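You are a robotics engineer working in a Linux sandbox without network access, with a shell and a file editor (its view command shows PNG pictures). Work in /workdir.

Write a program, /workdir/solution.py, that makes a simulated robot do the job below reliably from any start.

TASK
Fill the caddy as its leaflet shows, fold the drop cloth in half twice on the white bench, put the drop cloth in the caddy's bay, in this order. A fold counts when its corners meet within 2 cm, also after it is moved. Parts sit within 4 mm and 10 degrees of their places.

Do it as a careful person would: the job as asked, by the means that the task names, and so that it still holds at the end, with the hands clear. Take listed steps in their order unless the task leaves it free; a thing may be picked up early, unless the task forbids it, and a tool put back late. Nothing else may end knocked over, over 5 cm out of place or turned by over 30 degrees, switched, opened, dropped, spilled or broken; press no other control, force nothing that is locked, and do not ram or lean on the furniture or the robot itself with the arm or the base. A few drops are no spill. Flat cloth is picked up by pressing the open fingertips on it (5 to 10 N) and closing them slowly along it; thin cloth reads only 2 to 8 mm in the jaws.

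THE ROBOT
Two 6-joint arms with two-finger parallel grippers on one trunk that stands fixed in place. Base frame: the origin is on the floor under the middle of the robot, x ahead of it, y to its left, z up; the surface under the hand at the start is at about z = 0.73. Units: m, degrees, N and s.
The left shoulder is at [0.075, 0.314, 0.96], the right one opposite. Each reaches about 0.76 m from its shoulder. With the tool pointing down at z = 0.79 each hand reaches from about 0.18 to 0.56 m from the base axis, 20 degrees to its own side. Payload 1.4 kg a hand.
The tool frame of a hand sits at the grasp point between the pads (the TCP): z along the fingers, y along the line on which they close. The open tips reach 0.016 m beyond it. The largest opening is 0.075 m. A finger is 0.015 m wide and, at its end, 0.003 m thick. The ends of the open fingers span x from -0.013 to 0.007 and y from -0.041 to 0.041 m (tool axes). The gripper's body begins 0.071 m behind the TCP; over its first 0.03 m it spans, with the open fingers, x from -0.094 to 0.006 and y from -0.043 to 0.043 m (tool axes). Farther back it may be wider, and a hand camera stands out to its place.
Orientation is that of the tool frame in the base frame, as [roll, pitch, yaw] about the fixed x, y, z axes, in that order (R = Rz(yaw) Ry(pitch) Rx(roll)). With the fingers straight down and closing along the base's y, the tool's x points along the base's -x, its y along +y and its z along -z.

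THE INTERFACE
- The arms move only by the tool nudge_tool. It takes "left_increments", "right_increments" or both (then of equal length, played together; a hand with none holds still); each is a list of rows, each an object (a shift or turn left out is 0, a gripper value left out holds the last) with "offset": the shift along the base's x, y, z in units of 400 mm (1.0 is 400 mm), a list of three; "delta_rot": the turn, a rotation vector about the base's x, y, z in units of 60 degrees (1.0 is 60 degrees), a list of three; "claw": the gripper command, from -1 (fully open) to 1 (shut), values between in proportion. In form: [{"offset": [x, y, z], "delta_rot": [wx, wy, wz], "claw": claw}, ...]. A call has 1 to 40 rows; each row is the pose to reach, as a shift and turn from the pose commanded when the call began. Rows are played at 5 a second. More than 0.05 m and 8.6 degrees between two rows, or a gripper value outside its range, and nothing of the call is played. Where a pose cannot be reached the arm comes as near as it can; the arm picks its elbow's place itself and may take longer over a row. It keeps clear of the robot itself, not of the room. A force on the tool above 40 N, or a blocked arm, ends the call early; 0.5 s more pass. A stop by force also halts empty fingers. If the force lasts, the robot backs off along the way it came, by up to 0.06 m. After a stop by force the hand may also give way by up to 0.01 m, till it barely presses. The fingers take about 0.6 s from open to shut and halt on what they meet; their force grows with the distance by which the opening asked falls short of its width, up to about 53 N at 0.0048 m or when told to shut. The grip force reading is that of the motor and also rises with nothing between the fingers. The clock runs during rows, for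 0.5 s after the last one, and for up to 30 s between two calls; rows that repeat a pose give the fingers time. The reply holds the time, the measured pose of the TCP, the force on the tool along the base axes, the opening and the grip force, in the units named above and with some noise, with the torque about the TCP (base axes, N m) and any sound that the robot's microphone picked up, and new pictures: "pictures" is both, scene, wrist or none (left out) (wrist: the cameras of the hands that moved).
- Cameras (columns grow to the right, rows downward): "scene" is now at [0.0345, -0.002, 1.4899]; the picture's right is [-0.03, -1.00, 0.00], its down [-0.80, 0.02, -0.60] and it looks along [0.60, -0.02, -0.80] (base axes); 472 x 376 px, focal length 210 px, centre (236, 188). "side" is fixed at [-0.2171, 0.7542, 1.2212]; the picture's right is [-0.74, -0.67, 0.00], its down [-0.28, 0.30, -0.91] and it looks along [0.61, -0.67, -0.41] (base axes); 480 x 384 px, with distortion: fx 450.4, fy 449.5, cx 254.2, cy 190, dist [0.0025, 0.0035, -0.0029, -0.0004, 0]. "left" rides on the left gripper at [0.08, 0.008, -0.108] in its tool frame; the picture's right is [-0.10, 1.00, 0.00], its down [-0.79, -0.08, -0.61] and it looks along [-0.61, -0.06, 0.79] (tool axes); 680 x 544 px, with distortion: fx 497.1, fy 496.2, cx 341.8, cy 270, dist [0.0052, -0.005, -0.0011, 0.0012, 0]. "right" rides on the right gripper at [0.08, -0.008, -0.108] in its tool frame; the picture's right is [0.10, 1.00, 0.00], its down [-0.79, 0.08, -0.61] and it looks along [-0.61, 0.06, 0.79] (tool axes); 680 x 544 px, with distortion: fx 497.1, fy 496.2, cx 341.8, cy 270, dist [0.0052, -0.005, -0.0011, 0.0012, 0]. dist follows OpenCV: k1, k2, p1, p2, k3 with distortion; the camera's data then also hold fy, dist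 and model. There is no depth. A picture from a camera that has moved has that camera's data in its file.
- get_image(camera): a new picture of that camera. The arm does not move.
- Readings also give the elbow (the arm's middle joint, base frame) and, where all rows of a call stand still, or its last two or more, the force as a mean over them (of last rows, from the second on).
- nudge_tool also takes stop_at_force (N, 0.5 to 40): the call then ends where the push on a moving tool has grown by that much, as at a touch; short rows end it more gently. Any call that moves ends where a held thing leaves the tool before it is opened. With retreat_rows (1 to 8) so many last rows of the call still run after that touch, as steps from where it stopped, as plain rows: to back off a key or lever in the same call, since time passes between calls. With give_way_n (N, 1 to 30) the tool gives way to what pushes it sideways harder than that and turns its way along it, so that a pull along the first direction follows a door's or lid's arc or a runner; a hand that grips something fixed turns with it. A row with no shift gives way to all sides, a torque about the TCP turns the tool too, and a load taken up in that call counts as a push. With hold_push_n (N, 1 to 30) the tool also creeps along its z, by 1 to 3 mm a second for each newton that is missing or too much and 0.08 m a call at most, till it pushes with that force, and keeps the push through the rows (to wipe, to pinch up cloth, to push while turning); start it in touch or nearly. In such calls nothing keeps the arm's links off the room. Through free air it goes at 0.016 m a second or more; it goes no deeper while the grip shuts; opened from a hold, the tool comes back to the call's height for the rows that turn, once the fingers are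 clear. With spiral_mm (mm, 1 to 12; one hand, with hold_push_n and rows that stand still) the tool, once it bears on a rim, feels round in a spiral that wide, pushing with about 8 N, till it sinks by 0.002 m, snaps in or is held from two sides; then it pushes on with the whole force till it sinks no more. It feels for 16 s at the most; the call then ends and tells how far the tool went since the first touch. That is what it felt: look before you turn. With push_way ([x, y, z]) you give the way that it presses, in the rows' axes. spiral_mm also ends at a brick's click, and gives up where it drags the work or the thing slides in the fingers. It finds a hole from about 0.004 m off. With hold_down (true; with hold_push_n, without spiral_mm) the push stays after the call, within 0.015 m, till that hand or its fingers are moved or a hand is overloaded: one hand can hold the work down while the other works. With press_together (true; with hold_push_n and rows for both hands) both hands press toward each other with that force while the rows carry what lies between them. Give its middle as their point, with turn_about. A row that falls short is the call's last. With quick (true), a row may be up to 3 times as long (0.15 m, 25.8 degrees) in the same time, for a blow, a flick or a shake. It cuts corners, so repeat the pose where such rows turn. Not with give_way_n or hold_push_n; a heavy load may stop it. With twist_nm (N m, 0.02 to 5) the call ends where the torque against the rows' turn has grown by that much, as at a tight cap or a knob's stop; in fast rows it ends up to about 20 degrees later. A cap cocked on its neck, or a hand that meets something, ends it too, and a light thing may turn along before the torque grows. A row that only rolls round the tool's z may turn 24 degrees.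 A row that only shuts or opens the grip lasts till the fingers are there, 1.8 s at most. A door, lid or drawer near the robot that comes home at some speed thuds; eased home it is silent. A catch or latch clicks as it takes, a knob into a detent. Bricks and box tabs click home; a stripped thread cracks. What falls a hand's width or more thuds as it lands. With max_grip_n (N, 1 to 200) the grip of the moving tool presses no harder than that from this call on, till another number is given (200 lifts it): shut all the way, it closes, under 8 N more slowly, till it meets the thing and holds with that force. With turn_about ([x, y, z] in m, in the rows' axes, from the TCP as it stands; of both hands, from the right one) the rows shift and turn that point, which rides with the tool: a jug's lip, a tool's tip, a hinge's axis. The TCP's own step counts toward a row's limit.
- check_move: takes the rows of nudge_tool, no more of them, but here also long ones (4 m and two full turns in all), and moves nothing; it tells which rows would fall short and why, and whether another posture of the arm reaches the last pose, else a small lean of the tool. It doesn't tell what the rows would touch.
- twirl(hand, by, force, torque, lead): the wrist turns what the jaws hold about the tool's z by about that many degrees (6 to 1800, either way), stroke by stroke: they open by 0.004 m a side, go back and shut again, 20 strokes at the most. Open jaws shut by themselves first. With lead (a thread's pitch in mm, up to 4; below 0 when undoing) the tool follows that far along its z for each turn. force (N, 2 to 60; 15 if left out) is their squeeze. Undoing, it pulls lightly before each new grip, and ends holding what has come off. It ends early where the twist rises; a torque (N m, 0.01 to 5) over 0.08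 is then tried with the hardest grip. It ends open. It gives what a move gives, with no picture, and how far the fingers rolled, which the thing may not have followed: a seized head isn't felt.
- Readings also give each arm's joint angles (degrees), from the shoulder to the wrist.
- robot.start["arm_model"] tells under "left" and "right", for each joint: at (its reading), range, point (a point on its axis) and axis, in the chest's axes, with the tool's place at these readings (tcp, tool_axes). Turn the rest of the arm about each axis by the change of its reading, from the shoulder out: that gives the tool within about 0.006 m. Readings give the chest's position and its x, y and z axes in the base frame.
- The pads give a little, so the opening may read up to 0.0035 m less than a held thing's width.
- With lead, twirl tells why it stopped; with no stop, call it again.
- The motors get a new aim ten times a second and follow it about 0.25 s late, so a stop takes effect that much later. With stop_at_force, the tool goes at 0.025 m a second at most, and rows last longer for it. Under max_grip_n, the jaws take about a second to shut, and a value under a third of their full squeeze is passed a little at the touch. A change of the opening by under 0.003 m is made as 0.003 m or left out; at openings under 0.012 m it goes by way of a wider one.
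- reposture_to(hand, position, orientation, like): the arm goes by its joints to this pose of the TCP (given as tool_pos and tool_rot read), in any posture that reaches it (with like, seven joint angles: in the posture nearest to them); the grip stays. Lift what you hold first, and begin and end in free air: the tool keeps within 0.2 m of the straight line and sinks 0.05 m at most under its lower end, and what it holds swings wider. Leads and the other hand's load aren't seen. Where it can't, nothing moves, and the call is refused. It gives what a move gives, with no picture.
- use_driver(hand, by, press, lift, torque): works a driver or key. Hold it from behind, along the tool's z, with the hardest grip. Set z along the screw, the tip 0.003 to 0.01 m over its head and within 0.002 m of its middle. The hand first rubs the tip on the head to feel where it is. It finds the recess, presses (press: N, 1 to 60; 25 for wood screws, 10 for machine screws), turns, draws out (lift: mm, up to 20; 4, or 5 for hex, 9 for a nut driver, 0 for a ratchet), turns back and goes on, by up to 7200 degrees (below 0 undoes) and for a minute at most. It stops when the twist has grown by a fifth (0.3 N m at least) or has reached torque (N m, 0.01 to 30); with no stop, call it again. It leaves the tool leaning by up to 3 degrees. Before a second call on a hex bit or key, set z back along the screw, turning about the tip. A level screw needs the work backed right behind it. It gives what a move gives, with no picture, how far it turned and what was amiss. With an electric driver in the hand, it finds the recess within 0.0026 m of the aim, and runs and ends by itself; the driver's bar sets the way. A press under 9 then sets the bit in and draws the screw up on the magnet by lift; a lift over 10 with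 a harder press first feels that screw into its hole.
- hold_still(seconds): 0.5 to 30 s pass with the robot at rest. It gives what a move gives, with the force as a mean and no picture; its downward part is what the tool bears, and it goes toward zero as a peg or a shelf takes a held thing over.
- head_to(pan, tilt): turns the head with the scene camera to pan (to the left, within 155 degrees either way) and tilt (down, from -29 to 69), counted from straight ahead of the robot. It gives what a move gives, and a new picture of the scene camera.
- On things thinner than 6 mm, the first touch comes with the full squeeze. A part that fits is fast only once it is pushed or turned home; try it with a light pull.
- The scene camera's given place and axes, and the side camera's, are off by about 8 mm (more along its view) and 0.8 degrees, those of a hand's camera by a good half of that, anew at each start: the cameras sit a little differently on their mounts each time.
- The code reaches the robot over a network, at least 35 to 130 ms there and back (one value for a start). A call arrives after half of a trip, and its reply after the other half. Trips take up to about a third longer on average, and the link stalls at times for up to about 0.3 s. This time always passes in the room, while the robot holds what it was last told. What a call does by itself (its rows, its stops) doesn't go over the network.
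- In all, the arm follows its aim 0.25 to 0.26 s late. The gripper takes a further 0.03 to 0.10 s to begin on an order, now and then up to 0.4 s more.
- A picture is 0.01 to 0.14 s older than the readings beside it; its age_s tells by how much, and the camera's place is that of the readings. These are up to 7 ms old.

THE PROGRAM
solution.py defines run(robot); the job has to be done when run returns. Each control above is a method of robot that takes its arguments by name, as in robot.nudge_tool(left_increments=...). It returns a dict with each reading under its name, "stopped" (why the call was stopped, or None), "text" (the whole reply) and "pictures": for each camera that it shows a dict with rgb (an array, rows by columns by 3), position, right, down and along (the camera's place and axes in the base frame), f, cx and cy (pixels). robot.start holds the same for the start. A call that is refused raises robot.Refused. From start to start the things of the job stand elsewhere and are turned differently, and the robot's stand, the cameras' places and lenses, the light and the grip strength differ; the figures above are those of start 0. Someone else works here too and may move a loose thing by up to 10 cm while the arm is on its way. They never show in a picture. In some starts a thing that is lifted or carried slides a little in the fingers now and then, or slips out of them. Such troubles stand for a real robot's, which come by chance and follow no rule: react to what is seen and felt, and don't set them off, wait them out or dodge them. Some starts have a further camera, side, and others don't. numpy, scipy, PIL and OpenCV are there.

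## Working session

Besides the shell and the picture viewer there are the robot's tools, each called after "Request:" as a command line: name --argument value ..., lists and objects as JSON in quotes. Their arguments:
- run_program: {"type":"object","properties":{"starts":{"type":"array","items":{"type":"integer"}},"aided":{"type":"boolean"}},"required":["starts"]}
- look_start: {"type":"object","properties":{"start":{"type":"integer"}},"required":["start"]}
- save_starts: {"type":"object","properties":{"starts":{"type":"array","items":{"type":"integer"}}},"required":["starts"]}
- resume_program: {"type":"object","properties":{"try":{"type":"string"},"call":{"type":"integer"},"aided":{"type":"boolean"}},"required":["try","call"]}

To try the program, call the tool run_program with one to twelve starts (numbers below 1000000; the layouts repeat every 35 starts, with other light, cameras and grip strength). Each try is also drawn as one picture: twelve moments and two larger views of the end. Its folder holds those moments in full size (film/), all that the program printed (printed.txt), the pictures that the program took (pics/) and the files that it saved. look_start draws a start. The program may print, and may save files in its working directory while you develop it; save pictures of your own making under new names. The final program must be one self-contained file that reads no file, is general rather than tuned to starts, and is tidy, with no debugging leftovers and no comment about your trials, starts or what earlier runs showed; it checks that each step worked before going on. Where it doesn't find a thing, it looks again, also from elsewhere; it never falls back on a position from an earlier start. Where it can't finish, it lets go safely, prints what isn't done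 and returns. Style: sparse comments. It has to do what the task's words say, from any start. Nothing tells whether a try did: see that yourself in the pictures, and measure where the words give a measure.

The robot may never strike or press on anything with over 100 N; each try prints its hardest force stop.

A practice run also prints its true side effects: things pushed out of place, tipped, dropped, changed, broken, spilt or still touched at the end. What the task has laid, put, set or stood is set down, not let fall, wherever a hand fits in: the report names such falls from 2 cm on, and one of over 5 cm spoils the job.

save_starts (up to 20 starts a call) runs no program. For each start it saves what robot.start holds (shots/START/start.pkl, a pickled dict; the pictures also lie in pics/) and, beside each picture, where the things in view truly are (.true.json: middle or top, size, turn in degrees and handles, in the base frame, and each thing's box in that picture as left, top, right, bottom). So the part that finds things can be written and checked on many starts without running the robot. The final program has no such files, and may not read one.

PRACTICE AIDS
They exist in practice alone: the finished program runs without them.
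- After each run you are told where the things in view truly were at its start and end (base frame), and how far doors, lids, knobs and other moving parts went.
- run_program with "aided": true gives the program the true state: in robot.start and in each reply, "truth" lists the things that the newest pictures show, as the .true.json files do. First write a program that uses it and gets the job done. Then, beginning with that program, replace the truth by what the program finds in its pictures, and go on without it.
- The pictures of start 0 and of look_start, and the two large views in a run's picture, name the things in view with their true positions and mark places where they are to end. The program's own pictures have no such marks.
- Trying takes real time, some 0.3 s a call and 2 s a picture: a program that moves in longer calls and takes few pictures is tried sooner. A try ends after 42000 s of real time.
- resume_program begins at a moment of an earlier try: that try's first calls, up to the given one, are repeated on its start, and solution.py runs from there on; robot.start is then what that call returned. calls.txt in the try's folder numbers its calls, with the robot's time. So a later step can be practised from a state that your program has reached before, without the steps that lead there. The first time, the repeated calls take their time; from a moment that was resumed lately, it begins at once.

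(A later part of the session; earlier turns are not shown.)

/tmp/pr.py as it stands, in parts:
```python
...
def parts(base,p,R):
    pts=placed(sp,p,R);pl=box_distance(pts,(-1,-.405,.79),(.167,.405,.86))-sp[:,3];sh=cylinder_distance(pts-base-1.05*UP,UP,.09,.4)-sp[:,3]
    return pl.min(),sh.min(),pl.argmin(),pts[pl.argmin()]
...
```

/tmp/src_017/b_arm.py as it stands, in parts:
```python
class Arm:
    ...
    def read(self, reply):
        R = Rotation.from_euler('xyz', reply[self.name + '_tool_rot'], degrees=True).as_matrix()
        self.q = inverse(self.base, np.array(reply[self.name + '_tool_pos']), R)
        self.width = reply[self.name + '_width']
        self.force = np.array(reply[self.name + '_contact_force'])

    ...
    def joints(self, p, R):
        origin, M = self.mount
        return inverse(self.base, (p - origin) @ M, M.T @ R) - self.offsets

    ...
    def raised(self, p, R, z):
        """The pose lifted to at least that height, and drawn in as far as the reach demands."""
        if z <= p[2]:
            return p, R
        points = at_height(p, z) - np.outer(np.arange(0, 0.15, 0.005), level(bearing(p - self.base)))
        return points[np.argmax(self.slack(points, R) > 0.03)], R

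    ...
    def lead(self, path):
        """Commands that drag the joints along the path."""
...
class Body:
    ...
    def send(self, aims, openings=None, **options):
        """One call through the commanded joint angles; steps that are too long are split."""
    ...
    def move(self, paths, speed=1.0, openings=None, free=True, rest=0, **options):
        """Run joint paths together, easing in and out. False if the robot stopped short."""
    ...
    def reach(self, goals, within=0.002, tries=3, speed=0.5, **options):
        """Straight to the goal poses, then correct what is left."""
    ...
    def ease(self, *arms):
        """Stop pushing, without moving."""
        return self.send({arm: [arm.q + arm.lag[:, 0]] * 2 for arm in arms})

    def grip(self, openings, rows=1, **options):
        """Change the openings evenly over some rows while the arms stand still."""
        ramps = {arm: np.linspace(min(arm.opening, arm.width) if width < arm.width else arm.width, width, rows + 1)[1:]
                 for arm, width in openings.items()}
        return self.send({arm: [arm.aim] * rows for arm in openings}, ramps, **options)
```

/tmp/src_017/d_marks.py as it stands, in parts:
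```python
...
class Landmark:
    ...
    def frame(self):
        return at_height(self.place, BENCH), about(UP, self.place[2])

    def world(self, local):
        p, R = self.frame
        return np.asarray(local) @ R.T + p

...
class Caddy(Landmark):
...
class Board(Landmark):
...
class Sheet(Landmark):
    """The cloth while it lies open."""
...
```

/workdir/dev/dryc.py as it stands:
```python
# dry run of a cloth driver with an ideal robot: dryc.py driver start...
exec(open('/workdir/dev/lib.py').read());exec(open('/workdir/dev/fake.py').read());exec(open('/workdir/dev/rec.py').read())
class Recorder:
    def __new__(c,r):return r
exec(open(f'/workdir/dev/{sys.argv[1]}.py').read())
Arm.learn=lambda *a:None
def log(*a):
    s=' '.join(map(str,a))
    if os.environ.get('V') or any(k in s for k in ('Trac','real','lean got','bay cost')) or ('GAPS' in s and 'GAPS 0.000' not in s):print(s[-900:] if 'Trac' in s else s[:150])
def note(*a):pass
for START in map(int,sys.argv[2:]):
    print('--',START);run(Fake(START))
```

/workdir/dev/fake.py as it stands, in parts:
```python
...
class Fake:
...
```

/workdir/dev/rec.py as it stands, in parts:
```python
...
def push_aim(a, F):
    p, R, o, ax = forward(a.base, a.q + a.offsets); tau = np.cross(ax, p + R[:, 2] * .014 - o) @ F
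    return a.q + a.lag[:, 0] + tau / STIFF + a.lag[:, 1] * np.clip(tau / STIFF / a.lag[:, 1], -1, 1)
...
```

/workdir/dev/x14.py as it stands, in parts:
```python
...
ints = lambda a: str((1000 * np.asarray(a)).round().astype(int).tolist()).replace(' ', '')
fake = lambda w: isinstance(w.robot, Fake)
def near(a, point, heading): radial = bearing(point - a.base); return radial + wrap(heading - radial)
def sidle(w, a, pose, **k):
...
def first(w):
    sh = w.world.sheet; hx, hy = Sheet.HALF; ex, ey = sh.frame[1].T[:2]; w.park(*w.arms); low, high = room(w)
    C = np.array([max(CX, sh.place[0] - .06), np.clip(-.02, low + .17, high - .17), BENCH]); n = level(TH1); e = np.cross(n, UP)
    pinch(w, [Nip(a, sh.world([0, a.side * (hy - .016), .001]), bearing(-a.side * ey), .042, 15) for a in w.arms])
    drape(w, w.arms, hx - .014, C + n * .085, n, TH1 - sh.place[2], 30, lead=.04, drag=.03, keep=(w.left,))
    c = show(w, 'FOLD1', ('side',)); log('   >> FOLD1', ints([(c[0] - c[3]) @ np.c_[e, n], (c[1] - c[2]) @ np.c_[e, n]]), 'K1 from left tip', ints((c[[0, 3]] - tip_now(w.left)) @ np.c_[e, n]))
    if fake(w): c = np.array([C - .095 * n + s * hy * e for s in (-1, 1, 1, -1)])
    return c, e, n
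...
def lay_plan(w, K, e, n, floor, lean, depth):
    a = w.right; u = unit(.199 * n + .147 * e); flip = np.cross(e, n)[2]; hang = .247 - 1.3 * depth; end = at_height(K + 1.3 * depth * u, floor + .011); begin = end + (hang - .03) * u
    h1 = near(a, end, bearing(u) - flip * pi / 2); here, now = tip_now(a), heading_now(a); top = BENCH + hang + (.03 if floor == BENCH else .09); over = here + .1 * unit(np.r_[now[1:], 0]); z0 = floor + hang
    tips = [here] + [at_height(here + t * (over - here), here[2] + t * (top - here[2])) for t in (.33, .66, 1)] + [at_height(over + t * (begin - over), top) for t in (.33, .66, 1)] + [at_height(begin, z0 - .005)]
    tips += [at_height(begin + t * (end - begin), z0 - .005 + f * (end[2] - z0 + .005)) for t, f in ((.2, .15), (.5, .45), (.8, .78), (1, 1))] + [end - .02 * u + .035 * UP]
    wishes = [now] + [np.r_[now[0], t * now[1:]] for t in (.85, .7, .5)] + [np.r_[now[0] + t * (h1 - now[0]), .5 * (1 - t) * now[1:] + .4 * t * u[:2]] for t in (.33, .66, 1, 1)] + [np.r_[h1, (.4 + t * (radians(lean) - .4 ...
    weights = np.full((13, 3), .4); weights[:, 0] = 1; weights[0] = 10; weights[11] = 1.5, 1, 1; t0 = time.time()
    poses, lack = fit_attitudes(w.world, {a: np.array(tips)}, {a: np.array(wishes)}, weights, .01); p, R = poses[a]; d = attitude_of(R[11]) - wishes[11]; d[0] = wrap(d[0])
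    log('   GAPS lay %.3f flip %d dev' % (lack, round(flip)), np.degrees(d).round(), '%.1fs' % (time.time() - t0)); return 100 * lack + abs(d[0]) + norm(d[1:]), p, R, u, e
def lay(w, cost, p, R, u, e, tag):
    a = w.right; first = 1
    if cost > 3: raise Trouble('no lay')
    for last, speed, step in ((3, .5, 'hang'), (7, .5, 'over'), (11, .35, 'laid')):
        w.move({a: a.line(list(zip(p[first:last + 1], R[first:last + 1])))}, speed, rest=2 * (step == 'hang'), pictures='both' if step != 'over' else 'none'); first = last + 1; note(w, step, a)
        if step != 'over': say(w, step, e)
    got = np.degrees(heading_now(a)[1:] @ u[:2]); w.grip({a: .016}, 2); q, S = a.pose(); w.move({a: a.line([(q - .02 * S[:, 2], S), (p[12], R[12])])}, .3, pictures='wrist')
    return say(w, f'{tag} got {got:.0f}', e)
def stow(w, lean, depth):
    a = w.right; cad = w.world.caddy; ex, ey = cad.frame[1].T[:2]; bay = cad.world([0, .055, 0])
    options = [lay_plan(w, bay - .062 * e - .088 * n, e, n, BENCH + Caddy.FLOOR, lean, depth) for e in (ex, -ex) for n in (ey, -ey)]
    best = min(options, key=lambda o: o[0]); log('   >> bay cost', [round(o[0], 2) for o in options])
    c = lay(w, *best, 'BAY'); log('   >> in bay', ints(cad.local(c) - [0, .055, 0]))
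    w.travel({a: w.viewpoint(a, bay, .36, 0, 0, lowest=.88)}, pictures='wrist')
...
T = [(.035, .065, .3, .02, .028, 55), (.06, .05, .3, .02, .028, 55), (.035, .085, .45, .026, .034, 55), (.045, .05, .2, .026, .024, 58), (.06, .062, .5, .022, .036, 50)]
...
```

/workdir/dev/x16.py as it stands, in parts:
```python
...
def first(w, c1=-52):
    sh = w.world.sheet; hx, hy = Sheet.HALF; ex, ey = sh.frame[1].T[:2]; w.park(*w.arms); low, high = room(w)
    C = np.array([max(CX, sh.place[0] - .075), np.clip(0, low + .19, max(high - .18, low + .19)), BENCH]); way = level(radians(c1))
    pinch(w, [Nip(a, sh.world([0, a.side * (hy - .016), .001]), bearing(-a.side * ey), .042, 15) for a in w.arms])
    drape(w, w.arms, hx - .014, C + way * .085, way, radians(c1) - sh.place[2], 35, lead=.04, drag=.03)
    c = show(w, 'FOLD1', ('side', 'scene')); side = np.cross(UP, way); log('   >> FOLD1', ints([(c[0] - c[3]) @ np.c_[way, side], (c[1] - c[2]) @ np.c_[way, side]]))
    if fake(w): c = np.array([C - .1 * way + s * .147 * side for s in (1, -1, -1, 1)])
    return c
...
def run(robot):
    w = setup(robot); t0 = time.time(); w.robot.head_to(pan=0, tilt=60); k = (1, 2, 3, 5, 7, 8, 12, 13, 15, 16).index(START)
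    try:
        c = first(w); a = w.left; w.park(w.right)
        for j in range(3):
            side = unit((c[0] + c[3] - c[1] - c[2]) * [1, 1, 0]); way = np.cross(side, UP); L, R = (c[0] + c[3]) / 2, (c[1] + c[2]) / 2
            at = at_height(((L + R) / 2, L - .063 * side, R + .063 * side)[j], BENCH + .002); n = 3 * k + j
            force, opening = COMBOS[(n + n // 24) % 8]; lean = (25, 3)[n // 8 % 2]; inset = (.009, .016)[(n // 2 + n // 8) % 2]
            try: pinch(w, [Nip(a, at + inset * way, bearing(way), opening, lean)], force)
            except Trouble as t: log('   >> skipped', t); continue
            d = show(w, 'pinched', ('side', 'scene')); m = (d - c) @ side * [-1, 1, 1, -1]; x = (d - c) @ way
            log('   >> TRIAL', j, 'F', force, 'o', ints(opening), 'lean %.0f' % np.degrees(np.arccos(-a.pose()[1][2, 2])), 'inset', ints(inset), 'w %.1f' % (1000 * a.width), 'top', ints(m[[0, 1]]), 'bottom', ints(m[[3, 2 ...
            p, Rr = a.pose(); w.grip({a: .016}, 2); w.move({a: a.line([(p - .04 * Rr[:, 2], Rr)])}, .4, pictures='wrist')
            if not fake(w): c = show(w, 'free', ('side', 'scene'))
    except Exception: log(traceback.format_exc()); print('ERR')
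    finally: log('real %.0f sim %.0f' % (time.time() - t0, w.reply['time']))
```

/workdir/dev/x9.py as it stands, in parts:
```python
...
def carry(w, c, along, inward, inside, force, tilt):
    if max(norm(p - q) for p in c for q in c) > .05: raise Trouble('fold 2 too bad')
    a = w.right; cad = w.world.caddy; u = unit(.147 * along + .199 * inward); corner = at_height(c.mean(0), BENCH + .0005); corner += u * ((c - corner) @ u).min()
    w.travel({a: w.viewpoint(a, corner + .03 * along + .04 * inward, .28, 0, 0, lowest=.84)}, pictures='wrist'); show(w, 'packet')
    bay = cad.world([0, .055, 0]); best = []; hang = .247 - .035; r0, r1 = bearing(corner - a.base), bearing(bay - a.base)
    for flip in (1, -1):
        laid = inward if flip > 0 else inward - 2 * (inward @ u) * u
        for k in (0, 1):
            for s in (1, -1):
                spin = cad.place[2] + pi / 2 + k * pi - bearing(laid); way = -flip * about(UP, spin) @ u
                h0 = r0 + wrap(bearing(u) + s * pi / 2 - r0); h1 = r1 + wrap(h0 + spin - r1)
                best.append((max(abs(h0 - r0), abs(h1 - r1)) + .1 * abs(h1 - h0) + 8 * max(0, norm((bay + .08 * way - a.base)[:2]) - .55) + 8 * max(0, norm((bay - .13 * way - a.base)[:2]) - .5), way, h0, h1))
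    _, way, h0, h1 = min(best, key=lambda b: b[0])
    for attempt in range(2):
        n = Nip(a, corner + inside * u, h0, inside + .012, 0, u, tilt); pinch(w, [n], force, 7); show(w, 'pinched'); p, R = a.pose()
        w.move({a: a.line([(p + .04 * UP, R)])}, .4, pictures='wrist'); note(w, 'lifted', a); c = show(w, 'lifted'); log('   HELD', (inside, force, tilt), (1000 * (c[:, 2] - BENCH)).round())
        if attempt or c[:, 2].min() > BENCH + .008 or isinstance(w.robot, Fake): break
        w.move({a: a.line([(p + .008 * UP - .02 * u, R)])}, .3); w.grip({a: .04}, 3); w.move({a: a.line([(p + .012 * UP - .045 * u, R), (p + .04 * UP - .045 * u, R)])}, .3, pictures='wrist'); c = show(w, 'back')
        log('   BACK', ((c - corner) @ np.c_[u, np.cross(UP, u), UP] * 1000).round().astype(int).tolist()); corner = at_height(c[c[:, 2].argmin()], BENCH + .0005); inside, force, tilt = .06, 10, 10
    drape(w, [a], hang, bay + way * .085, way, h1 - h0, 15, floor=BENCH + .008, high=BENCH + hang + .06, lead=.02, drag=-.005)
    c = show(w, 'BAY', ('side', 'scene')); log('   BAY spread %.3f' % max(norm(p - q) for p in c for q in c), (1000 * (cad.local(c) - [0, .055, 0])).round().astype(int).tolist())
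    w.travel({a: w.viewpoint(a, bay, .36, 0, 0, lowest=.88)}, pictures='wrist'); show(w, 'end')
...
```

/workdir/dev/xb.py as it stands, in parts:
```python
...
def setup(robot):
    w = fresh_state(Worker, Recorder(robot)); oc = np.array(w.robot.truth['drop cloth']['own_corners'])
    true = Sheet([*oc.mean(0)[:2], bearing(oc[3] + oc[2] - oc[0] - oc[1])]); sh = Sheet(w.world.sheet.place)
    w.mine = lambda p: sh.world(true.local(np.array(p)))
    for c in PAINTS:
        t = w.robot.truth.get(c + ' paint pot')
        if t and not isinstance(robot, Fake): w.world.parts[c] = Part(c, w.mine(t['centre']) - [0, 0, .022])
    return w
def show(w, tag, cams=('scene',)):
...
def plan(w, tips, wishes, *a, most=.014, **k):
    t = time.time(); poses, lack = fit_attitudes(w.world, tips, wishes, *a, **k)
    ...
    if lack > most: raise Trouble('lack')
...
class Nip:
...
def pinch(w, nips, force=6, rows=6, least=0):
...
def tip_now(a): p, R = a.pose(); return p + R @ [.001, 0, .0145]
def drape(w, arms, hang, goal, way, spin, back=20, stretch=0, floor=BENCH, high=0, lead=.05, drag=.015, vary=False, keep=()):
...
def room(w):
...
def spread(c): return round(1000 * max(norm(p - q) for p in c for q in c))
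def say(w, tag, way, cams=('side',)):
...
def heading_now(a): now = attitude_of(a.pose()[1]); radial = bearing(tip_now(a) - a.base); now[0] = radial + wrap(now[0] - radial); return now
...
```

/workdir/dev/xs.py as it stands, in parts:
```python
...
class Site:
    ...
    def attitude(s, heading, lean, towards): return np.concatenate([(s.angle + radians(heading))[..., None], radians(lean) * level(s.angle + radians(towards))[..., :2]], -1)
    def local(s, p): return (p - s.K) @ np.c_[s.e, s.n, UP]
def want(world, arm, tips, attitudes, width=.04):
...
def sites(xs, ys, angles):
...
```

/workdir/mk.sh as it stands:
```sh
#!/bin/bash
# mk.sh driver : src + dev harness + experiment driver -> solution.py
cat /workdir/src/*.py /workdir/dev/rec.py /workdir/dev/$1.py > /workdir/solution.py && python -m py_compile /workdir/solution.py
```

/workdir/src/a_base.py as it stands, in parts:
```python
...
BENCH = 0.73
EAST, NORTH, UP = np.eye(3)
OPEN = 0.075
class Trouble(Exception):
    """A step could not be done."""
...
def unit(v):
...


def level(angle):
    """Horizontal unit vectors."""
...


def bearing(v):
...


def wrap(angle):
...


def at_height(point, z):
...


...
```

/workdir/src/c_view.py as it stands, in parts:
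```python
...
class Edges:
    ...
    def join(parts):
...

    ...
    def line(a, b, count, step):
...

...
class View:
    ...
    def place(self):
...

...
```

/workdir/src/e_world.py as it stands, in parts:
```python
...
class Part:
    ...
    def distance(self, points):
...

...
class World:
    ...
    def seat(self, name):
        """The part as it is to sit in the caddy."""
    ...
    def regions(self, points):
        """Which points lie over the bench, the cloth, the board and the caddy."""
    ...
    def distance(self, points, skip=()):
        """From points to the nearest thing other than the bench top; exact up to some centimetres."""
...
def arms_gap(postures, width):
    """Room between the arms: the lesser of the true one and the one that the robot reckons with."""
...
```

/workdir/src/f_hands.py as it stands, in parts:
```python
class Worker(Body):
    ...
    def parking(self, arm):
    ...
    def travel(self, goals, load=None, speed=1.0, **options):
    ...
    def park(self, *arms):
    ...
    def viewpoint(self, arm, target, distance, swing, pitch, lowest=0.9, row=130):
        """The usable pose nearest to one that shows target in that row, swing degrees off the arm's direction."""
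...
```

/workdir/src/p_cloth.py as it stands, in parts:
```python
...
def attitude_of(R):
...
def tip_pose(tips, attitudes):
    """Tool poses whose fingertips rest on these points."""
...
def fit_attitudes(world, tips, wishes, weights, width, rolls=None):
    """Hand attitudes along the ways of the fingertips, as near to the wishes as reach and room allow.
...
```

```bash
cd /workdir
cat > /tmp/m.py <<'E'
exec(open('/workdir/dev/lib.py').read());exec(open('/workdir/dev/fake.py').read());exec(open('/workdir/dev/rec.py').read())
class Recorder:
    def __new__(c,r):return r
exec(open('/workdir/dev/xs.py').read())
def log(*a):pass
START=2;w=setup(Fake(2));w.world.parts={};w.world.caddy=Caddy([.5,-.6,0]);w.world.board=Board([.4,.6,0])
a,b=w.right,w.left
def test(K,c,beta,pitch=40,L=.128):
    n,e=level(radians(c)),level(radians(c+90));h=level(radians(c+90-beta));K=np.array([*K,BENCH]);be=radians(beta)
    B=K+L*cos(be)*h+L*sin(be)*UP;x=(.02+.016*cos(be))/sin(be);G=K+x*h+.016*UP
    wa=attitude(bearing(h),radians(pitch));wb=attitude(radians(c),radians(25),bearing(h)+pi)
    wts=np.array([[[2.5,1.5,1.5]]*2,[[.6,.4,.4]]*2])
    poses,lack=fit_attitudes(w.world,{a:np.array([G-.04*h+.02*UP,G]),b:np.array([B,B])},{a:[wa]*2,b:[wb]*2},wts,.06,{a:0})
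    A,Bb=attitude_of(poses[a][1][1]),attitude_of(poses[b][1][1]);s=np.cross(UP,h)
    p2,l2=fit_attitudes(w.world,{a:np.array([K+L*e+.178*n+.009*UP]*2),b:np.array([K+L*e+.012*n+.009*UP]*2)},{a:[attitude(radians(c+180),.3)]*2,b:[attitude(radians(c),.3)]*2},[.8,.4,.4],0.)
    C=attitude_of(p2[a][1][1])
    return '%2d R%4d%4d%4d L%4d%4d%4d|%2d C%4d%4d'%(1000*lack,np.degrees(wrap(A[0]-wa[0])),np.degrees(A[1:]@h[:2]),np.degrees(A[1:]@s[:2]),np.degrees(wrap(Bb[0]-wb[0])),np.degrees(Bb[1:]@h[:2]),np.degrees(Bb[1:]@s[:2]),1000*l2,np.degrees(wrap(C[0]-radians(c+180))),np.degrees(C[1:]@e[:2]))
for beta in (45,60):
  for x in (.29,.33):
    for y in (-.03,.04,.11):
        print(beta,x,y,'  ||  '.join(test((x,y),c,beta) for c in (-35,-50,-65)))
E
OMP_NUM_THREADS=1 python /tmp/m.py
```

```text
45 0.29 -0.03 24 R  17  41  12 L   3 -20 -18| 0 C  -4   0  ||  36 R  -3  26   0 L -10  -7 -19| 0 C   0   0  ||  19 R -13  50 -11 L -22  -3 -11| 0 C   0   0
45 0.29 0.04  2 R  23  36  16 L  26 -27 -19| 0 C   0   8  ||  29 R  14  21   5 L  16 -10 -27| 0 C   0   0  ||  34 R  17  21   8 L  42 -11 -45| 0 C   0   0
45 0.29 0.11  3 R  23  34  14 L  30 -30 -26| 0 C   9  13  ||  13 R -28  37 -20 L   0 -22 -26| 0 C   2   5  ||  17 R  10  52   9 L  38 -13 -13| 0 C   0   0
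45 0.33 -0.03 30 R  -4  27   0 L -11 -15 -19| 0 C  -7  11  ||   7 R  -9  48  -8 L  -1  -5 -21| 0 C   0   0  ||  68 R  -7  -2   7 L -39   2 -19| 0 C   0   0
45 0.33 0.04 30 R  -3  22  -2 L -23 -12 -14| 0 C   0  13  ||   7 R   3  49   3 L  -9 -11 -17| 0 C   7   4  ||   2 R  -8  50  -7 L  -8   0  -4| 0 C   0   0
45 0.33 0.11  1 R   5  43   4 L   4 -19 -17| 0 C   6  22  ||  12 R  14  48  12 L  22 -14 -21| 0 C  15  10  ||  13 R   6  49   5 L  22  -3 -10| 0 C   0   1
60 0.29 -0.03 35 R  11  40   8 L   4 -18 -25| 0 C  -4   0  ||  45 R   0  19  -1 L  34  -8 -15| 0 C   0   0  ||  50 R  -8  38  -4 L  -8   4  -3| 0 C   0   0
60 0.29 0.04 35 R -34  34 -23 L   6 -23 -28| 0 C   0   8  ||  19 R -22  40 -16 L  -4 -12 -13| 0 C   0   0  ||  30 R  -5  43  -4 L  -8  -6  -3| 0 C   0   0
60 0.29 0.11 36 R -32  33 -19 L  40 -14   4| 0 C   9  13  ||  25 R -16  29 -11 L -12 -14 -13| 0 C   2   5  ||  24 R  -7  32  -5 L  -9 -14  -4| 0 C   0   0
60 0.33 -0.03 50 R   0  48   2 L   5  -9 -22| 0 C  -7  11  ||   9 R   5  52   5 L -29  -4 -21| 0 C   0   0  ||  55 R -23  -4   5 L -36  16 -11| 0 C   0   0
60 0.33 0.04 19 R  13  39  11 L  17   7 -35| 0 C   0  13  ||  57 R   8  -5  -1 L  36  17 -18| 0 C   7   4  ||  42 R  -1  51  -1 L -15   1  -3| 0 C   0   0
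60 0.33 0.11 10 R  -6  48  -5 L  -1 -16 -20| 0 C   6  22  ||  45 R  13  20   3 L  38 -11 -16| 0 C  15  10  ||   2 R   0  50   0 L  -3  -7  -7| 0 C   0   1
```

```bash
cd /workdir; cat > /tmp/m.py <<'E'
exec(open('/workdir/dev/lib.py').read());exec(open('/workdir/dev/fake.py').read());exec(open('/workdir/dev/rec.py').read())
class Recorder:
    def __new__(c,r):return r
exec(open('/workdir/dev/xs.py').read())
def log(*a):pass
START=2;w=setup(Fake(2));w.world.parts={};w.world.caddy=Caddy([.5,-.6,0]);w.world.board=Board([.4,.6,0])
a,b=w.right,w.left;rng=np.random.default_rng(0)
def best(tips,wishes,sig,width,N=1500):
    d=rng.normal(size=(2,N,3));cost=None;mean=np.zeros((2,1,3));sd=1.2
    for it in range(3):
        d=mean+sd*rng.normal(size=(2,N,3));att=np.array(wishes)[:,None]+d*radians(sig)[:,None]
        q={h:h.joints(*tip_pose(t,x)) for h,t,x in zip((a,b),tips,att)}
        lack=np.max([.022-arms_gap(q,width)]+[want(w.world,h,t,x,width) for h,t,x in zip((a,b),tips,att)],0);cost=(d**2).sum((0,2))+600*lack
        i=cost.argsort()[:40];mean=d[:,i].mean(1,keepdims=True);sd=d[:,i].std(1,keepdims=True)+.05
    return cost[i[0]],lack[i[0]],att[:,i[0]]
def test(K,c,beta,pitch=42,L=.128):
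    n,e=level(radians(c)),level(radians(c+90));h=level(radians(c+90-beta));K=np.array([*K,BENCH]);be=radians(beta)
    B=K+L*cos(be)*h+L*sin(be)*UP;x=(.02+.016*cos(be))/sin(be);G=K+x*h+.016*UP;s=np.cross(UP,h)
    wa=attitude(bearing(h),radians(pitch));wb=attitude(bearing(h)-.3,radians(25),bearing(h)+pi)
    c1,l,(A,Bb)=best([G,B],[wa,wb],np.array([[12,12,12],[30,30,30]]),.06,500)
    o='%4.1f R%4d%3d%4d L%4d%4d%4d'%(c1,np.degrees(A[0]-wa[0]),np.degrees(A[1:]@h[:2]),np.degrees(A[1:]@s[:2]),np.degrees(Bb[0]-wb[0]),np.degrees(Bb[1:]@h[:2]),np.degrees(Bb[1:]@s[:2]))
    if beta==60:
        for f in (180,0):
            c2,l,(C,_)=best([K+L*e+.178*n+.009*UP,K+L*e+.012*n+.009*UP],[attitude(radians(c+f),.2),attitude(radians(c),.3)],np.array([[30,25,25],[20,25,25]]),0.,300);o+='|%4.1f'%c2
    return o
for beta in (60,45):
  for x,y in ((.3,-.1),(.3,-.02),(.34,-.1),(.34,-.02)):
        print(beta,x,y,' || '.join(test((x,y),c,beta) for c in (-30,-15,0,15)))
E
time OMP_NUM_THREADS=1 python /tmp/m.py
```

```text
60 0.3 -0.1  9.8 R   7 54   8 L  12 -14 -23| 1.0| 1.2 ||  5.5 R  13 44  19 L   9 -20 -33| 1.9| 1.4 ||  1.0 R   4 44   6 L  13 -30 -13| 5.4| 2.5 ||  0.3 R   0 45   0 L   0 -31 -12|14.6| 6.4
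60 0.3 -0.02 10.3 R  -1 53  -1 L   3 -23 -24| 1.3| 1.1 ||  6.4 R  15 44  19 L   6 -16 -25| 1.5| 1.5 ||  1.4 R   4 46   9 L  -2 -41 -12| 6.8| 2.7 ||  0.2 R   0 44  -1 L   9 -31   0|12.3| 5.7
60 0.34 -0.1  3.0 R   3 50   6 L  10 -15 -41| 1.6| 1.7 ||  1.6 R  -3 47   6 L  -3 -11 -26| 2.1| 1.6 ||  0.8 R  -1 41   3 L   9 -37 -20| 2.8| 1.6 ||  0.5 R   1 45  -1 L  -2 -30 -18| 8.1| 3.1
60 0.34 -0.02  2.0 R   0 44   8 L   6 -17 -35| 1.1| 1.5 ||  1.3 R   4 47  -1 L  12 -26 -25| 2.8| 2.2 ||  0.8 R   5 44   0 L  13 -30 -17| 4.0| 2.2 ||  0.4 R   0 46  -1 L  -8 -34  -6| 8.6| 6.4
45 0.3 -0.1  1.7 R   4 41   9 L   3 -21 -26 ||  0.2 R   0 42   2 L   4 -27 -10 ||  0.2 R  -2 43  -2 L   3 -31  -4 ||  0.2 R   0 45   1 L   1 -31   4
45 0.3 -0.02  2.1 R   7 38   7 L   7 -32 -31 ||  0.4 R   1 45   2 L  -8 -21  -9 ||  0.1 R   0 42   1 L  -4 -29  -6 ||  0.2 R   0 43   0 L  -7 -33   3
45 0.34 -0.1  1.3 R   1 46   1 L   6 -20 -30 ||  0.5 R   1 42  -2 L  -6 -24 -17 ||  0.1 R   1 41   2 L   2 -26  -6 ||  0.1 R  -1 42   1 L  -3 -19  -3
45 0.34 -0.02  0.9 R   1 45   4 L   4 -20 -22 ||  0.4 R  -3 45   3 L   5 -20  -9 ||  0.4 R  -3 45  -4 L   1 -29  -4 ||  0.1 R  -1 42   1 L  -2 -31   6
real	0m11.130s
user	0m9.586s
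sys	0m1.490s
```

```bash
cd /workdir; cat > dev/xd.py <<'E'
exec(open('/workdir/dev/xs.py').read())
CX = .405; RNG = np.random.default_rng(0)
def first(w, c1=-50):
    sh = w.world.sheet; hx, hy = Sheet.HALF; ex, ey = sh.frame[1].T[:2]; w.park(*w.arms); low, high = room(w)
    C = np.array([max(CX, sh.place[0] - .075), np.clip(0, low + .19, max(high - .18, low + .19)), BENCH]); way = level(radians(c1))
    pinch(w, [Nip(a, sh.world([0, a.side * (hy - .016), .001]), bearing(-a.side * ey), .042, 15) for a in w.arms])
    drape(w, w.arms, hx - .014, C + way * .085, way, radians(c1) - sh.place[2], 35, lead=.04, drag=.03)
    c = show(w, 'FOLD1', ('side', 'scene')); side = np.cross(UP, way); log('   >> FOLD1', ints([(c[0] - c[3]) @ np.c_[way, side], (c[1] - c[2]) @ np.c_[way, side]]))
    if fake(w): c = np.array([C - .1 * way + s * .147 * side for s in (1, -1, -1, 1)])
    return c
def pair(w, tips, wishes, sigmas, width, count=500):
    mean, spread_ = np.zeros((2, 1, 3)), 1.2; arms = list(tips)
    for _ in range(4):
        d = mean + spread_ * RNG.normal(size=(2, count, 3)); att = np.array(wishes)[:, None] + d * radians(sigmas)[:, None]
        q = {h: h.joints(*tip_pose(tips[h], x)) for h, x in zip(arms, att)}
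        lack = np.max([.024 - arms_gap(q, width)] + [want(w.world, h, tips[h], x, width) for h, x in zip(arms, att)], 0); i = ((d ** 2).sum((0, 2)) + 600 * lack).argsort()[:40]
        mean, spread_ = d[:, i].mean(1, keepdims=True), d[:, i].std(1, keepdims=True) + .05
    log('   GAPS pair %.3f' % lack[i[0]], np.degrees(att[:, i[0]] - wishes).round().tolist()); return att[:, i[0]]
def nip(w, n, force, staged, holder=None):
    a = n.a; tips, wishes = {a: [n.point + .03 * UP, n.point]}, {a: [n.wish] * 2}
    if holder: tips[holder], wishes[holder] = [tip_now(holder)] * 2, [heading_now(holder)] * 2
    weights = np.array([[[3, .5, .5]] * 2, [[20] * 3] * 2])[:len(tips)]
    pose = tip_pose(n.point, attitude_of(plan(w, {h: np.array(t) for h, t in tips.items()}, wishes, weights, .04, {a: 0})[a][1][1])); at = lambda dz: a.raised(*pose, pose[0][2] + dz)
    if holder: sidle(w, a, at(.04), openings={a: n.opening})
    elif norm(a.pose()[0] - pose[0]) > .07: w.travel({a: at(.05)}, openings={a: n.opening})
    w.reach({a: at(.016)}, tries=1, openings={a: n.opening}); w.reach({a: at(.007)}, .0012, speed=.25, pictures='wrist'); note(w, 'over', a)
    w.move({a: a.line([(pose[0] - .004 * UP, pose[1])])}, .15, free=False); note(w, 'touched', a); end = .011 if staged else 0
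    for attempt in range(3):
        w.send({a: list(np.linspace(a.aim, push_aim(a, -force * UP), 4)[1:])}, {a: min(a.width, n.opening)}, max_grip_n=200); note(w, 'pressed', a)
        if attempt == 0: p, R = a.pose(); log('   >> pressed off', ints((tip_now(a) - n.point) @ np.c_[level(n.heading), level(n.heading + pi / 2), UP]), 'slope', ints(R[2, 1] * n.opening), 'lean %.0f' % np.degrees(np.arccos(-R[2, 2])))
        k = max(2, round(6 * (a.width - end) / .042)); ok = w.send({a: [a.aim] * k}, {a: np.linspace(min(a.width, n.opening), end, k + 1)[1:]}); note(w, 'closed', a)
        if ok or a.width < end + .004: break
    if staged: w.send({a: list(np.linspace(a.aim, a.lead([a.joints(a.pose()[0] + .003 * UP, a.pose()[1])])[0], 3))}); w.grip({a: 0}, 2, pictures='wrist')
    else: w.send({a: list(np.linspace(a.aim, a.q + a.lag[:, 0], 3))}, {a: 0}, pictures='wrist')
    note(w, 'eased', a); log('   >> nipped', a.name, 'w', a.width, 'z', ints(tip_now(a)[2] - BENCH), 'stops', attempt)
def axes_of(c): side = unit((c[0] + c[3] - c[1] - c[2]) * [1, 1, 0]); return np.cross(side, UP), side
def offsets(c): way, side = axes_of(c); return np.array([(c[0] - c[3]) @ np.c_[way, side], (c[1] - c[2]) @ np.c_[way, side]])
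def smooth(w, mid, way, side):
    a = w.left; p, R = a.pose(); w.grip({a: .02}, 2); w.move({a: a.line([(p - .045 * R[:, 2], R)])}, .4)
    tips = {h: mid + .018 * way + h.side * .085 * side for h in w.arms}; att = dict(zip(tips, pair(w, tips, [attitude(bearing(tips[h] - h.base), .15) for h in tips], np.array([[40, 12, 12]] * 2), 0.)))
    at = lambda out, z: {h: tip_pose(tips[h] + out * h.side * side + z * UP, att[h]) for h in tips}
    w.reach({a: at(0, .04)[a]}, tries=1, openings={a: 0}); sidle(w, w.right, at(0, .04)[w.right], openings={w.right: 0}); w.reach(at(0, .008), tries=1)
    w.move({h: h.line([pose]) for h, pose in at(0, -.004).items()}, .15, free=False); goal = {h: push_aim(h, -5 * UP) for h in tips}; w.send({h: list(np.linspace(h.aim, goal[h], 3)) for h in tips})
    dq = {h: h.joints(*at(.036, 0)[h]) - h.joints(*at(0, 0)[h]) for h in tips}; w.send({h: list(goal[h] + np.outer(np.arange(1, 8) / 7, dq[h])) for h in tips}); note(w, 'smoothed'); w.ease(*tips)
    w.move({h: h.line([(h.pose()[0] + .05 * UP, h.pose()[1])]) for h in tips}, .4, pictures='wrist'); w.park(w.right)
def site(w):
    s = sites(np.arange(.31, .38, .015), np.arange(-.12, .12, .015), np.arange(-45, 1, 7.5)); world = w.world
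    g = np.array([s.at(x, y) for x in np.linspace(-.01, .21, 9) for y in np.linspace(-.05, .155, 9)]); _, _, board, caddy = world.regions(g)
    cost = 6 * board.mean(0) + 100 * np.maximum(0, world.sheet.place[0] - .225 - g[..., 0].min(0)) + 150 * np.maximum(0, .012 - world.distance(g + .03 * UP).min(0)) + 20 * caddy.mean(0)
    C = np.min([100 * want(world, w.right, s.at(.178, .128, .009), s.attitude(h, lean, 60), 0.) + lean / 40 + (180 - h) / 60 for h in (165, 145, 125) for lean in (0, 15, 30, 40)], 0)
    M = 100 * np.max([want(world, w.right, s.at(*p), s.attitude(35, 42, 35), .07) for p in ((.03, .02, .016), (0, 0, .04))], 0)
    total = cost + C + M + 2 * np.abs(s.angle - radians(-10)) + 10 * np.abs(s.K[:, 0] - .34); i = total.argmin()
    log('   GAPS SITE', s.K[i][:2], '%.0f' % np.degrees(s.angle[i]), 'ground %.2f C %.2f M %.2f' % (cost[i], C[i], M[i])); return s[i]
def second(w, c, opening, force, staged, inset, always=False):
    a, b = w.right, w.left; w.park(a)
    for attempt in range(3):
        way, side = axes_of(c); mid = at_height(c.mean(0), BENCH + .002); before = offsets(c); strip = np.abs(before[:, 0]).mean() / 2
        nip(w, Nip(b, mid + (strip + inset) * way, bearing(way), opening, 25), force, staged)
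        d = show(w, 'B', ('side', 'scene')); d = c if fake(w) else d; drawn = (d - c) @ side * [-1, 1, 1, -1]; log('   >> B', (opening, force, staged, inset), 'top', ints(drawn[:2]), 'bottom', ints(drawn[[3, 2]]), 'now', ints(offsets(d)))
        if np.abs(drawn[:2] - drawn[[3, 2]]).max() < .008 and b.width > .0015 and not (always and attempt == 0) or attempt == 2: break
        smooth(w, mid, way, side); d = show(w, 'smooth', ('side', 'scene')); c = c if fake(w) else d; log('   >> smoothed', ints(offsets(c)), 'lengths', ints([norm(c[0] - c[1]), norm(c[3] - c[2])]))
    nip(w, Nip(a, mid + .177 * way + .001 * UP, bearing(-way), .044, 25), 10, staged, b); S = site(w)
    drape(w, [a, b], .128, S.at(.095, .135), S.n, S.angle - bearing(way), 15, lead=.04, drag=.025, keep=(b,))
    c = say(w, 'FOLD2', S.n)
    if fake(w): return S
    if spread(c) > 60: raise Trouble('fold 2 too bad')
    log('   >> K', ints(S.local(c)), 'left tip', ints(S.local(tip_now(b))), 'w', b.width); K = at_height(c.mean(0), BENCH); return Site(K, bearing(tip_now(b) - .012 * S.e - K) - pi / 2)
def flap(w, S, beta, extra, z, depth, pitch):
    a, b = w.right, w.left; n, e = S.e, S.n; beta = radians(beta); h = level(bearing(e) - beta); across = np.cross(UP, h); P = tip_now(b); L = (P - S.K) @ e + .003; inset = (P - S.K) @ n; axes = np.c_[h, across, UP]
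    top = S.K + (L * cos(beta) + inset * sin(beta)) * h + (L * sin(beta) - inset * cos(beta) + extra) * UP; G = S.K + (depth + (z - extra) * cos(beta)) / sin(beta) * h + z * UP; now = heading_now(b)
    A, B = pair(w, {a: G, b: top}, [attitude(bearing(h), radians(pitch)), attitude(bearing(h) - .3, radians(25), bearing(h) + pi)], np.array([[10, 10, 8], [30, 30, 30]]), .07)
    w.travel({a: w.viewpoint(a, S.K, .24, 0, 20, lowest=.86) or w.parking(a)}, pictures='wrist') if False else None
    sidle(w, a, tip_pose(G - .07 * h + .07 * UP, A - np.r_[0, .3 * h[:2]]), openings={a: OPEN}, pictures='wrist')
    up = [tip_pose(P + t * (top - P), now + t * (B - now)) for t in (0, .25, .5, .75, 1)]
    w.move({b: b.line(up[1:])}, .4); w.reach({b: up[-1]}, .002, tries=1, pictures='both'); c = show(w, 'flap', ('side',)); log('   >> flap', (np.degrees(beta).round(), extra, z, depth, pitch), 'L', ints(L), spread(c), ints((c - S.K) @ axes))
    w.reach({a: tip_pose(G - .032 * h + .02 * UP, A)}, .003, tries=1, pictures='both'); w.reach({a: tip_pose(G, A)}, .002, tries=2, speed=.3, pictures='wrist'); note(w, 'astride', a)
    c = show(w, 'astride', ('side',)); log('   >> astride', ints((c - S.K) @ axes), 'tip', ints((tip_now(a) - S.K) @ axes))
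    w.send({a: [a.aim] * 6}, {a: np.linspace(OPEN, 0, 7)[1:]}, max_grip_n=200); w.grip({a: 0}, 2, pictures='wrist')
    c = show(w, 'held', ('side',)); log('   >> HELD', spread(c), 'w', a.width, ints((c - tip_now(a)) @ a.pose()[1]))
    w.move({b: b.line([up[3], up[2], up[1]])}, .5); w.grip({b: .024}, 2); p, R = b.pose(); w.move({b: b.line([(p - .025 * R[:, 2] + .01 * e, R), b.raised(p + .03 * e, R, p[2] + .06)])}, .5); w.park(b)
    if a.width < .0012: raise Trouble('empty')
def lay_way(w, K, e, n, floor, lean, twist):
    a = w.right; u = unit(.18 * n + .115 * e); flip = np.cross(e, n)[2]; hang = .212; end = at_height(K + .033 * e + .02 * n, floor + .011); begin = end + (hang - .03) * u
    h1 = near(a, end, bearing(u) - flip * pi / 2); back = -radians(twist) * level(h1)[:2]; here, now = tip_now(a), heading_now(a); top = BENCH + hang + (.03 if floor == BENCH else .09); z0 = floor + hang
    over = here + .07 * unit(np.r_[now[1:], 0])
    tips = [here] + [at_height(here + t * (over - here), here[2] + t * (top - here[2])) for t in (.33, .66, 1)] + [at_height(over + t * (begin - over), top) for t in (.33, .66, 1)] + [at_height(begin, z0 - .005)]
    tips += [at_height(begin + t * (end - begin), z0 - .005 + f * (end[2] - z0 + .005)) for t, f in ((.2, .15), (.5, .45), (.8, .78), (1, 1))] + [end - .02 * u + .035 * UP]
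    wishes = [now] + [np.r_[now[0], t * now[1:]] for t in (.8, .55, .3)] + [np.r_[now[0] + t * (h1 - now[0]), .3 * (1 - t) * now[1:] + t * (.4 * u[:2] + back)] for t in (.33, .66, 1, 1)] + [np.r_[h1, (.4 + t * (radians(lean) - .4)) * u[:2] + back] for t in (0, .3, .7, 1, 1)]
    weights = np.full((13, 3), .4); weights[:, 0] = 1; weights[0] = 10; weights[11] = 1.5, 1, 1
    poses, lack = fit_attitudes(w.world, {a: np.array(tips)}, {a: np.array(wishes)}, weights, .01); p, R = poses[a]; d = attitude_of(R[11]) - wishes[11]; d[0] = wrap(d[0])
    log('   GAPS lay %.3f flip %d dev' % (lack, round(flip)), np.degrees(d).round()); return 100 * lack + abs(d[0]) + norm(d[1:]), p, R, u, e
def put(w, cost, p, R, u, e, tag, keep):
    a = w.right; first = 1
    if cost > 3.5: raise Trouble('no lay')
    for last, speed, step in ((3, .5, 'hang'), (7, .5, 'over'), (11, .35, 'laid')):
        w.move({a: a.line(list(zip(p[first:last + 1], R[first:last + 1])))}, speed, rest=2 * (step == 'hang'), pictures='both' if step != 'over' else 'none'); first = last + 1; note(w, step, a)
        if step != 'over': say(w, step + ' w %.4f' % a.width, e)
    got = np.degrees(heading_now(a)[1:] @ u[:2]); w.grip({a: .016}, 2); q, S = a.pose()
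    if not keep: w.move({a: a.line([(q - .025 * S[:, 2], S), (p[12], R[12])])}, .3, pictures='wrist')
    c = say(w, f'{tag} got {got:.0f}', e)
    if keep: w.grip({a: 0}, 3)
    return c
def finish(w, S, lean, twist):
    a = w.right; cad = w.world.caddy; ex, ey = cad.frame[1].T[:2]; bay = cad.world([0, .055, 0])
    put(w, *lay_way(w, S.K, S.n, S.e, BENCH, lean, twist), 'BENCH', True)
    options = [lay_way(w, bay - .065 * e - .09 * n, e, n, BENCH + Caddy.FLOOR, lean, twist) for e in (ex, -ex) for n in (ey, -ey)]
    best = min(options, key=lambda o: o[0]); log('   >> bay cost', [round(float(o[0]), 2) for o in options])
    c = put(w, *best, 'BAY', False); log('   >> in bay', ints(cad.local(c) - [0, .055, 0]))
    w.travel({a: w.viewpoint(a, bay, .36, 0, 0, lowest=.88)}, pictures='wrist')
E
cat > dev/x17.py <<'E'
exec(open('/workdir/dev/xd.py').read())
B = [(.042, 12, False, .012), (.046, 12, True, .012), (.046, 9, False, .014), (.043, 15, True, .011), (.044, 9, True, .015)]
M = [(55, .004, .016, .02, 42), (45, .004, .014, .018, 42), (55, .014, .02, .022, 48), (45, .012, .018, .02, 48)]
def run(robot):
    w = setup(robot); t0 = time.time(); w.robot.head_to(pan=0, tilt=60); k = (1, 2, 3, 5, 7, 8, 12, 13, 15, 16).index(START)
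    for name in Caddy.HOLES: w.world.parts['seat', name] = w.world.seat(name)
    try:
        S = second(w, first(w), *B[k % 5], always=k in (0, 6)); flap(w, S, *M[k % 4]); finish(w, S, 45, (0, 20)[k // 2 % 2])
    except Exception: log(traceback.format_exc()); print('ERR')
    finally: log('real %.0f sim %.0f' % (time.time() - t0, w.reply['time']))
E
cat > dev/dc.sh <<'E'
#!/bin/bash
# dc.sh driver : dry run of a cloth driver on ten starts
cd /workdir; export OMP_NUM_THREADS=1
timeout 550 python dev/dryc.py $1 ${A:-1 2 3 5 7} > /tmp/a.txt 2>&1 & timeout 550 python dev/dryc.py $1 ${B:-8 12 13 15 16} > /tmp/b.txt 2>&1; wait
cat /tmp/a.txt /tmp/b.txt | grep -v "GAPS \(pair \)\?0.00[0-3]" | grep -v '^ *File\|^ *[~^]\|^Trace\|^$' | grep -v 'GAPS lay\|GAPS which\|GAPS sidle 0.0[2-9]\|GAPS sidle 0.[1-9]' | tr -s ' ' | tr '\n' ';' | sed 's/--/\n--/g; s/GAPS //g'
E
dev/dc.sh x17
```

```text
-- 1; SITE [ 0.34 -0.015] -15 ground 0.00 C 0.62 M 0.07; sidle 0.019 back 0.00; >> bay cost [0.43, 0.6, 4.11, 0.94];real 6 sim 206;
-- 2; SITE [ 0.34 -0.12] -7 ground 0.00 C 0.58 M 0.00; >> bay cost [0.44, 1.4, 1.31, 1.65];real 6 sim 165;
-- 3; SITE [0.34 0. ] -15 ground 0.00 C 0.62 M 0.00; >> bay cost [0.85, 0.77, 0.92, 0.85];real 6 sim 153;
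-- 5; SITE [ 0.355 -0.03 ] -15 ground 0.00 C 0.62 M 0.00; >> bay cost [1.26, 1.9, 1.53, 2.05];real 6 sim 157;
-- 7; SITE [0.34 0. ] -15 ground 0.00 C 0.79 M 0.00; >> bay cost [0.71, 1.05, 3.11, 1.19];real 8 sim 184;
-- 8; SITE [ 0.34 -0.09] -7 ground 0.00 C 0.96 M 0.00; >> bay cost [0.81, 1.2, 0.73, 1.02];real 7 sim 162;
-- 12; SITE [ 0.34 -0.12] -7 ground 0.00 C 0.96 M 0.00; >> bay cost [0.78, 1.78, 0.78, 1.77];real 9 sim 212;
-- 13; SITE [0.34 0.045] -7 ground 0.00 C 1.00 M 0.00; sidle 0.019 back 0.00; >> bay cost [1.65, 1.19, 1.5, 0.85];real 9 sim 168;
-- 15; SITE [ 0.34 -0.015] -15 ground 0.00 C 0.73 M 0.00; >> bay cost [0.43, 0.37, 1.17, 1.52];real 5 sim 162;
-- 16; SITE [ 0.34 -0.12] -7 ground 0.00 C 0.96 M 0.00; >> bay cost [0.94, 0.76, 0.97, 0.66];real 8 sim 173;
```

```bash
cd /workdir; ./mk.sh x17
```

```text
(no output)
```

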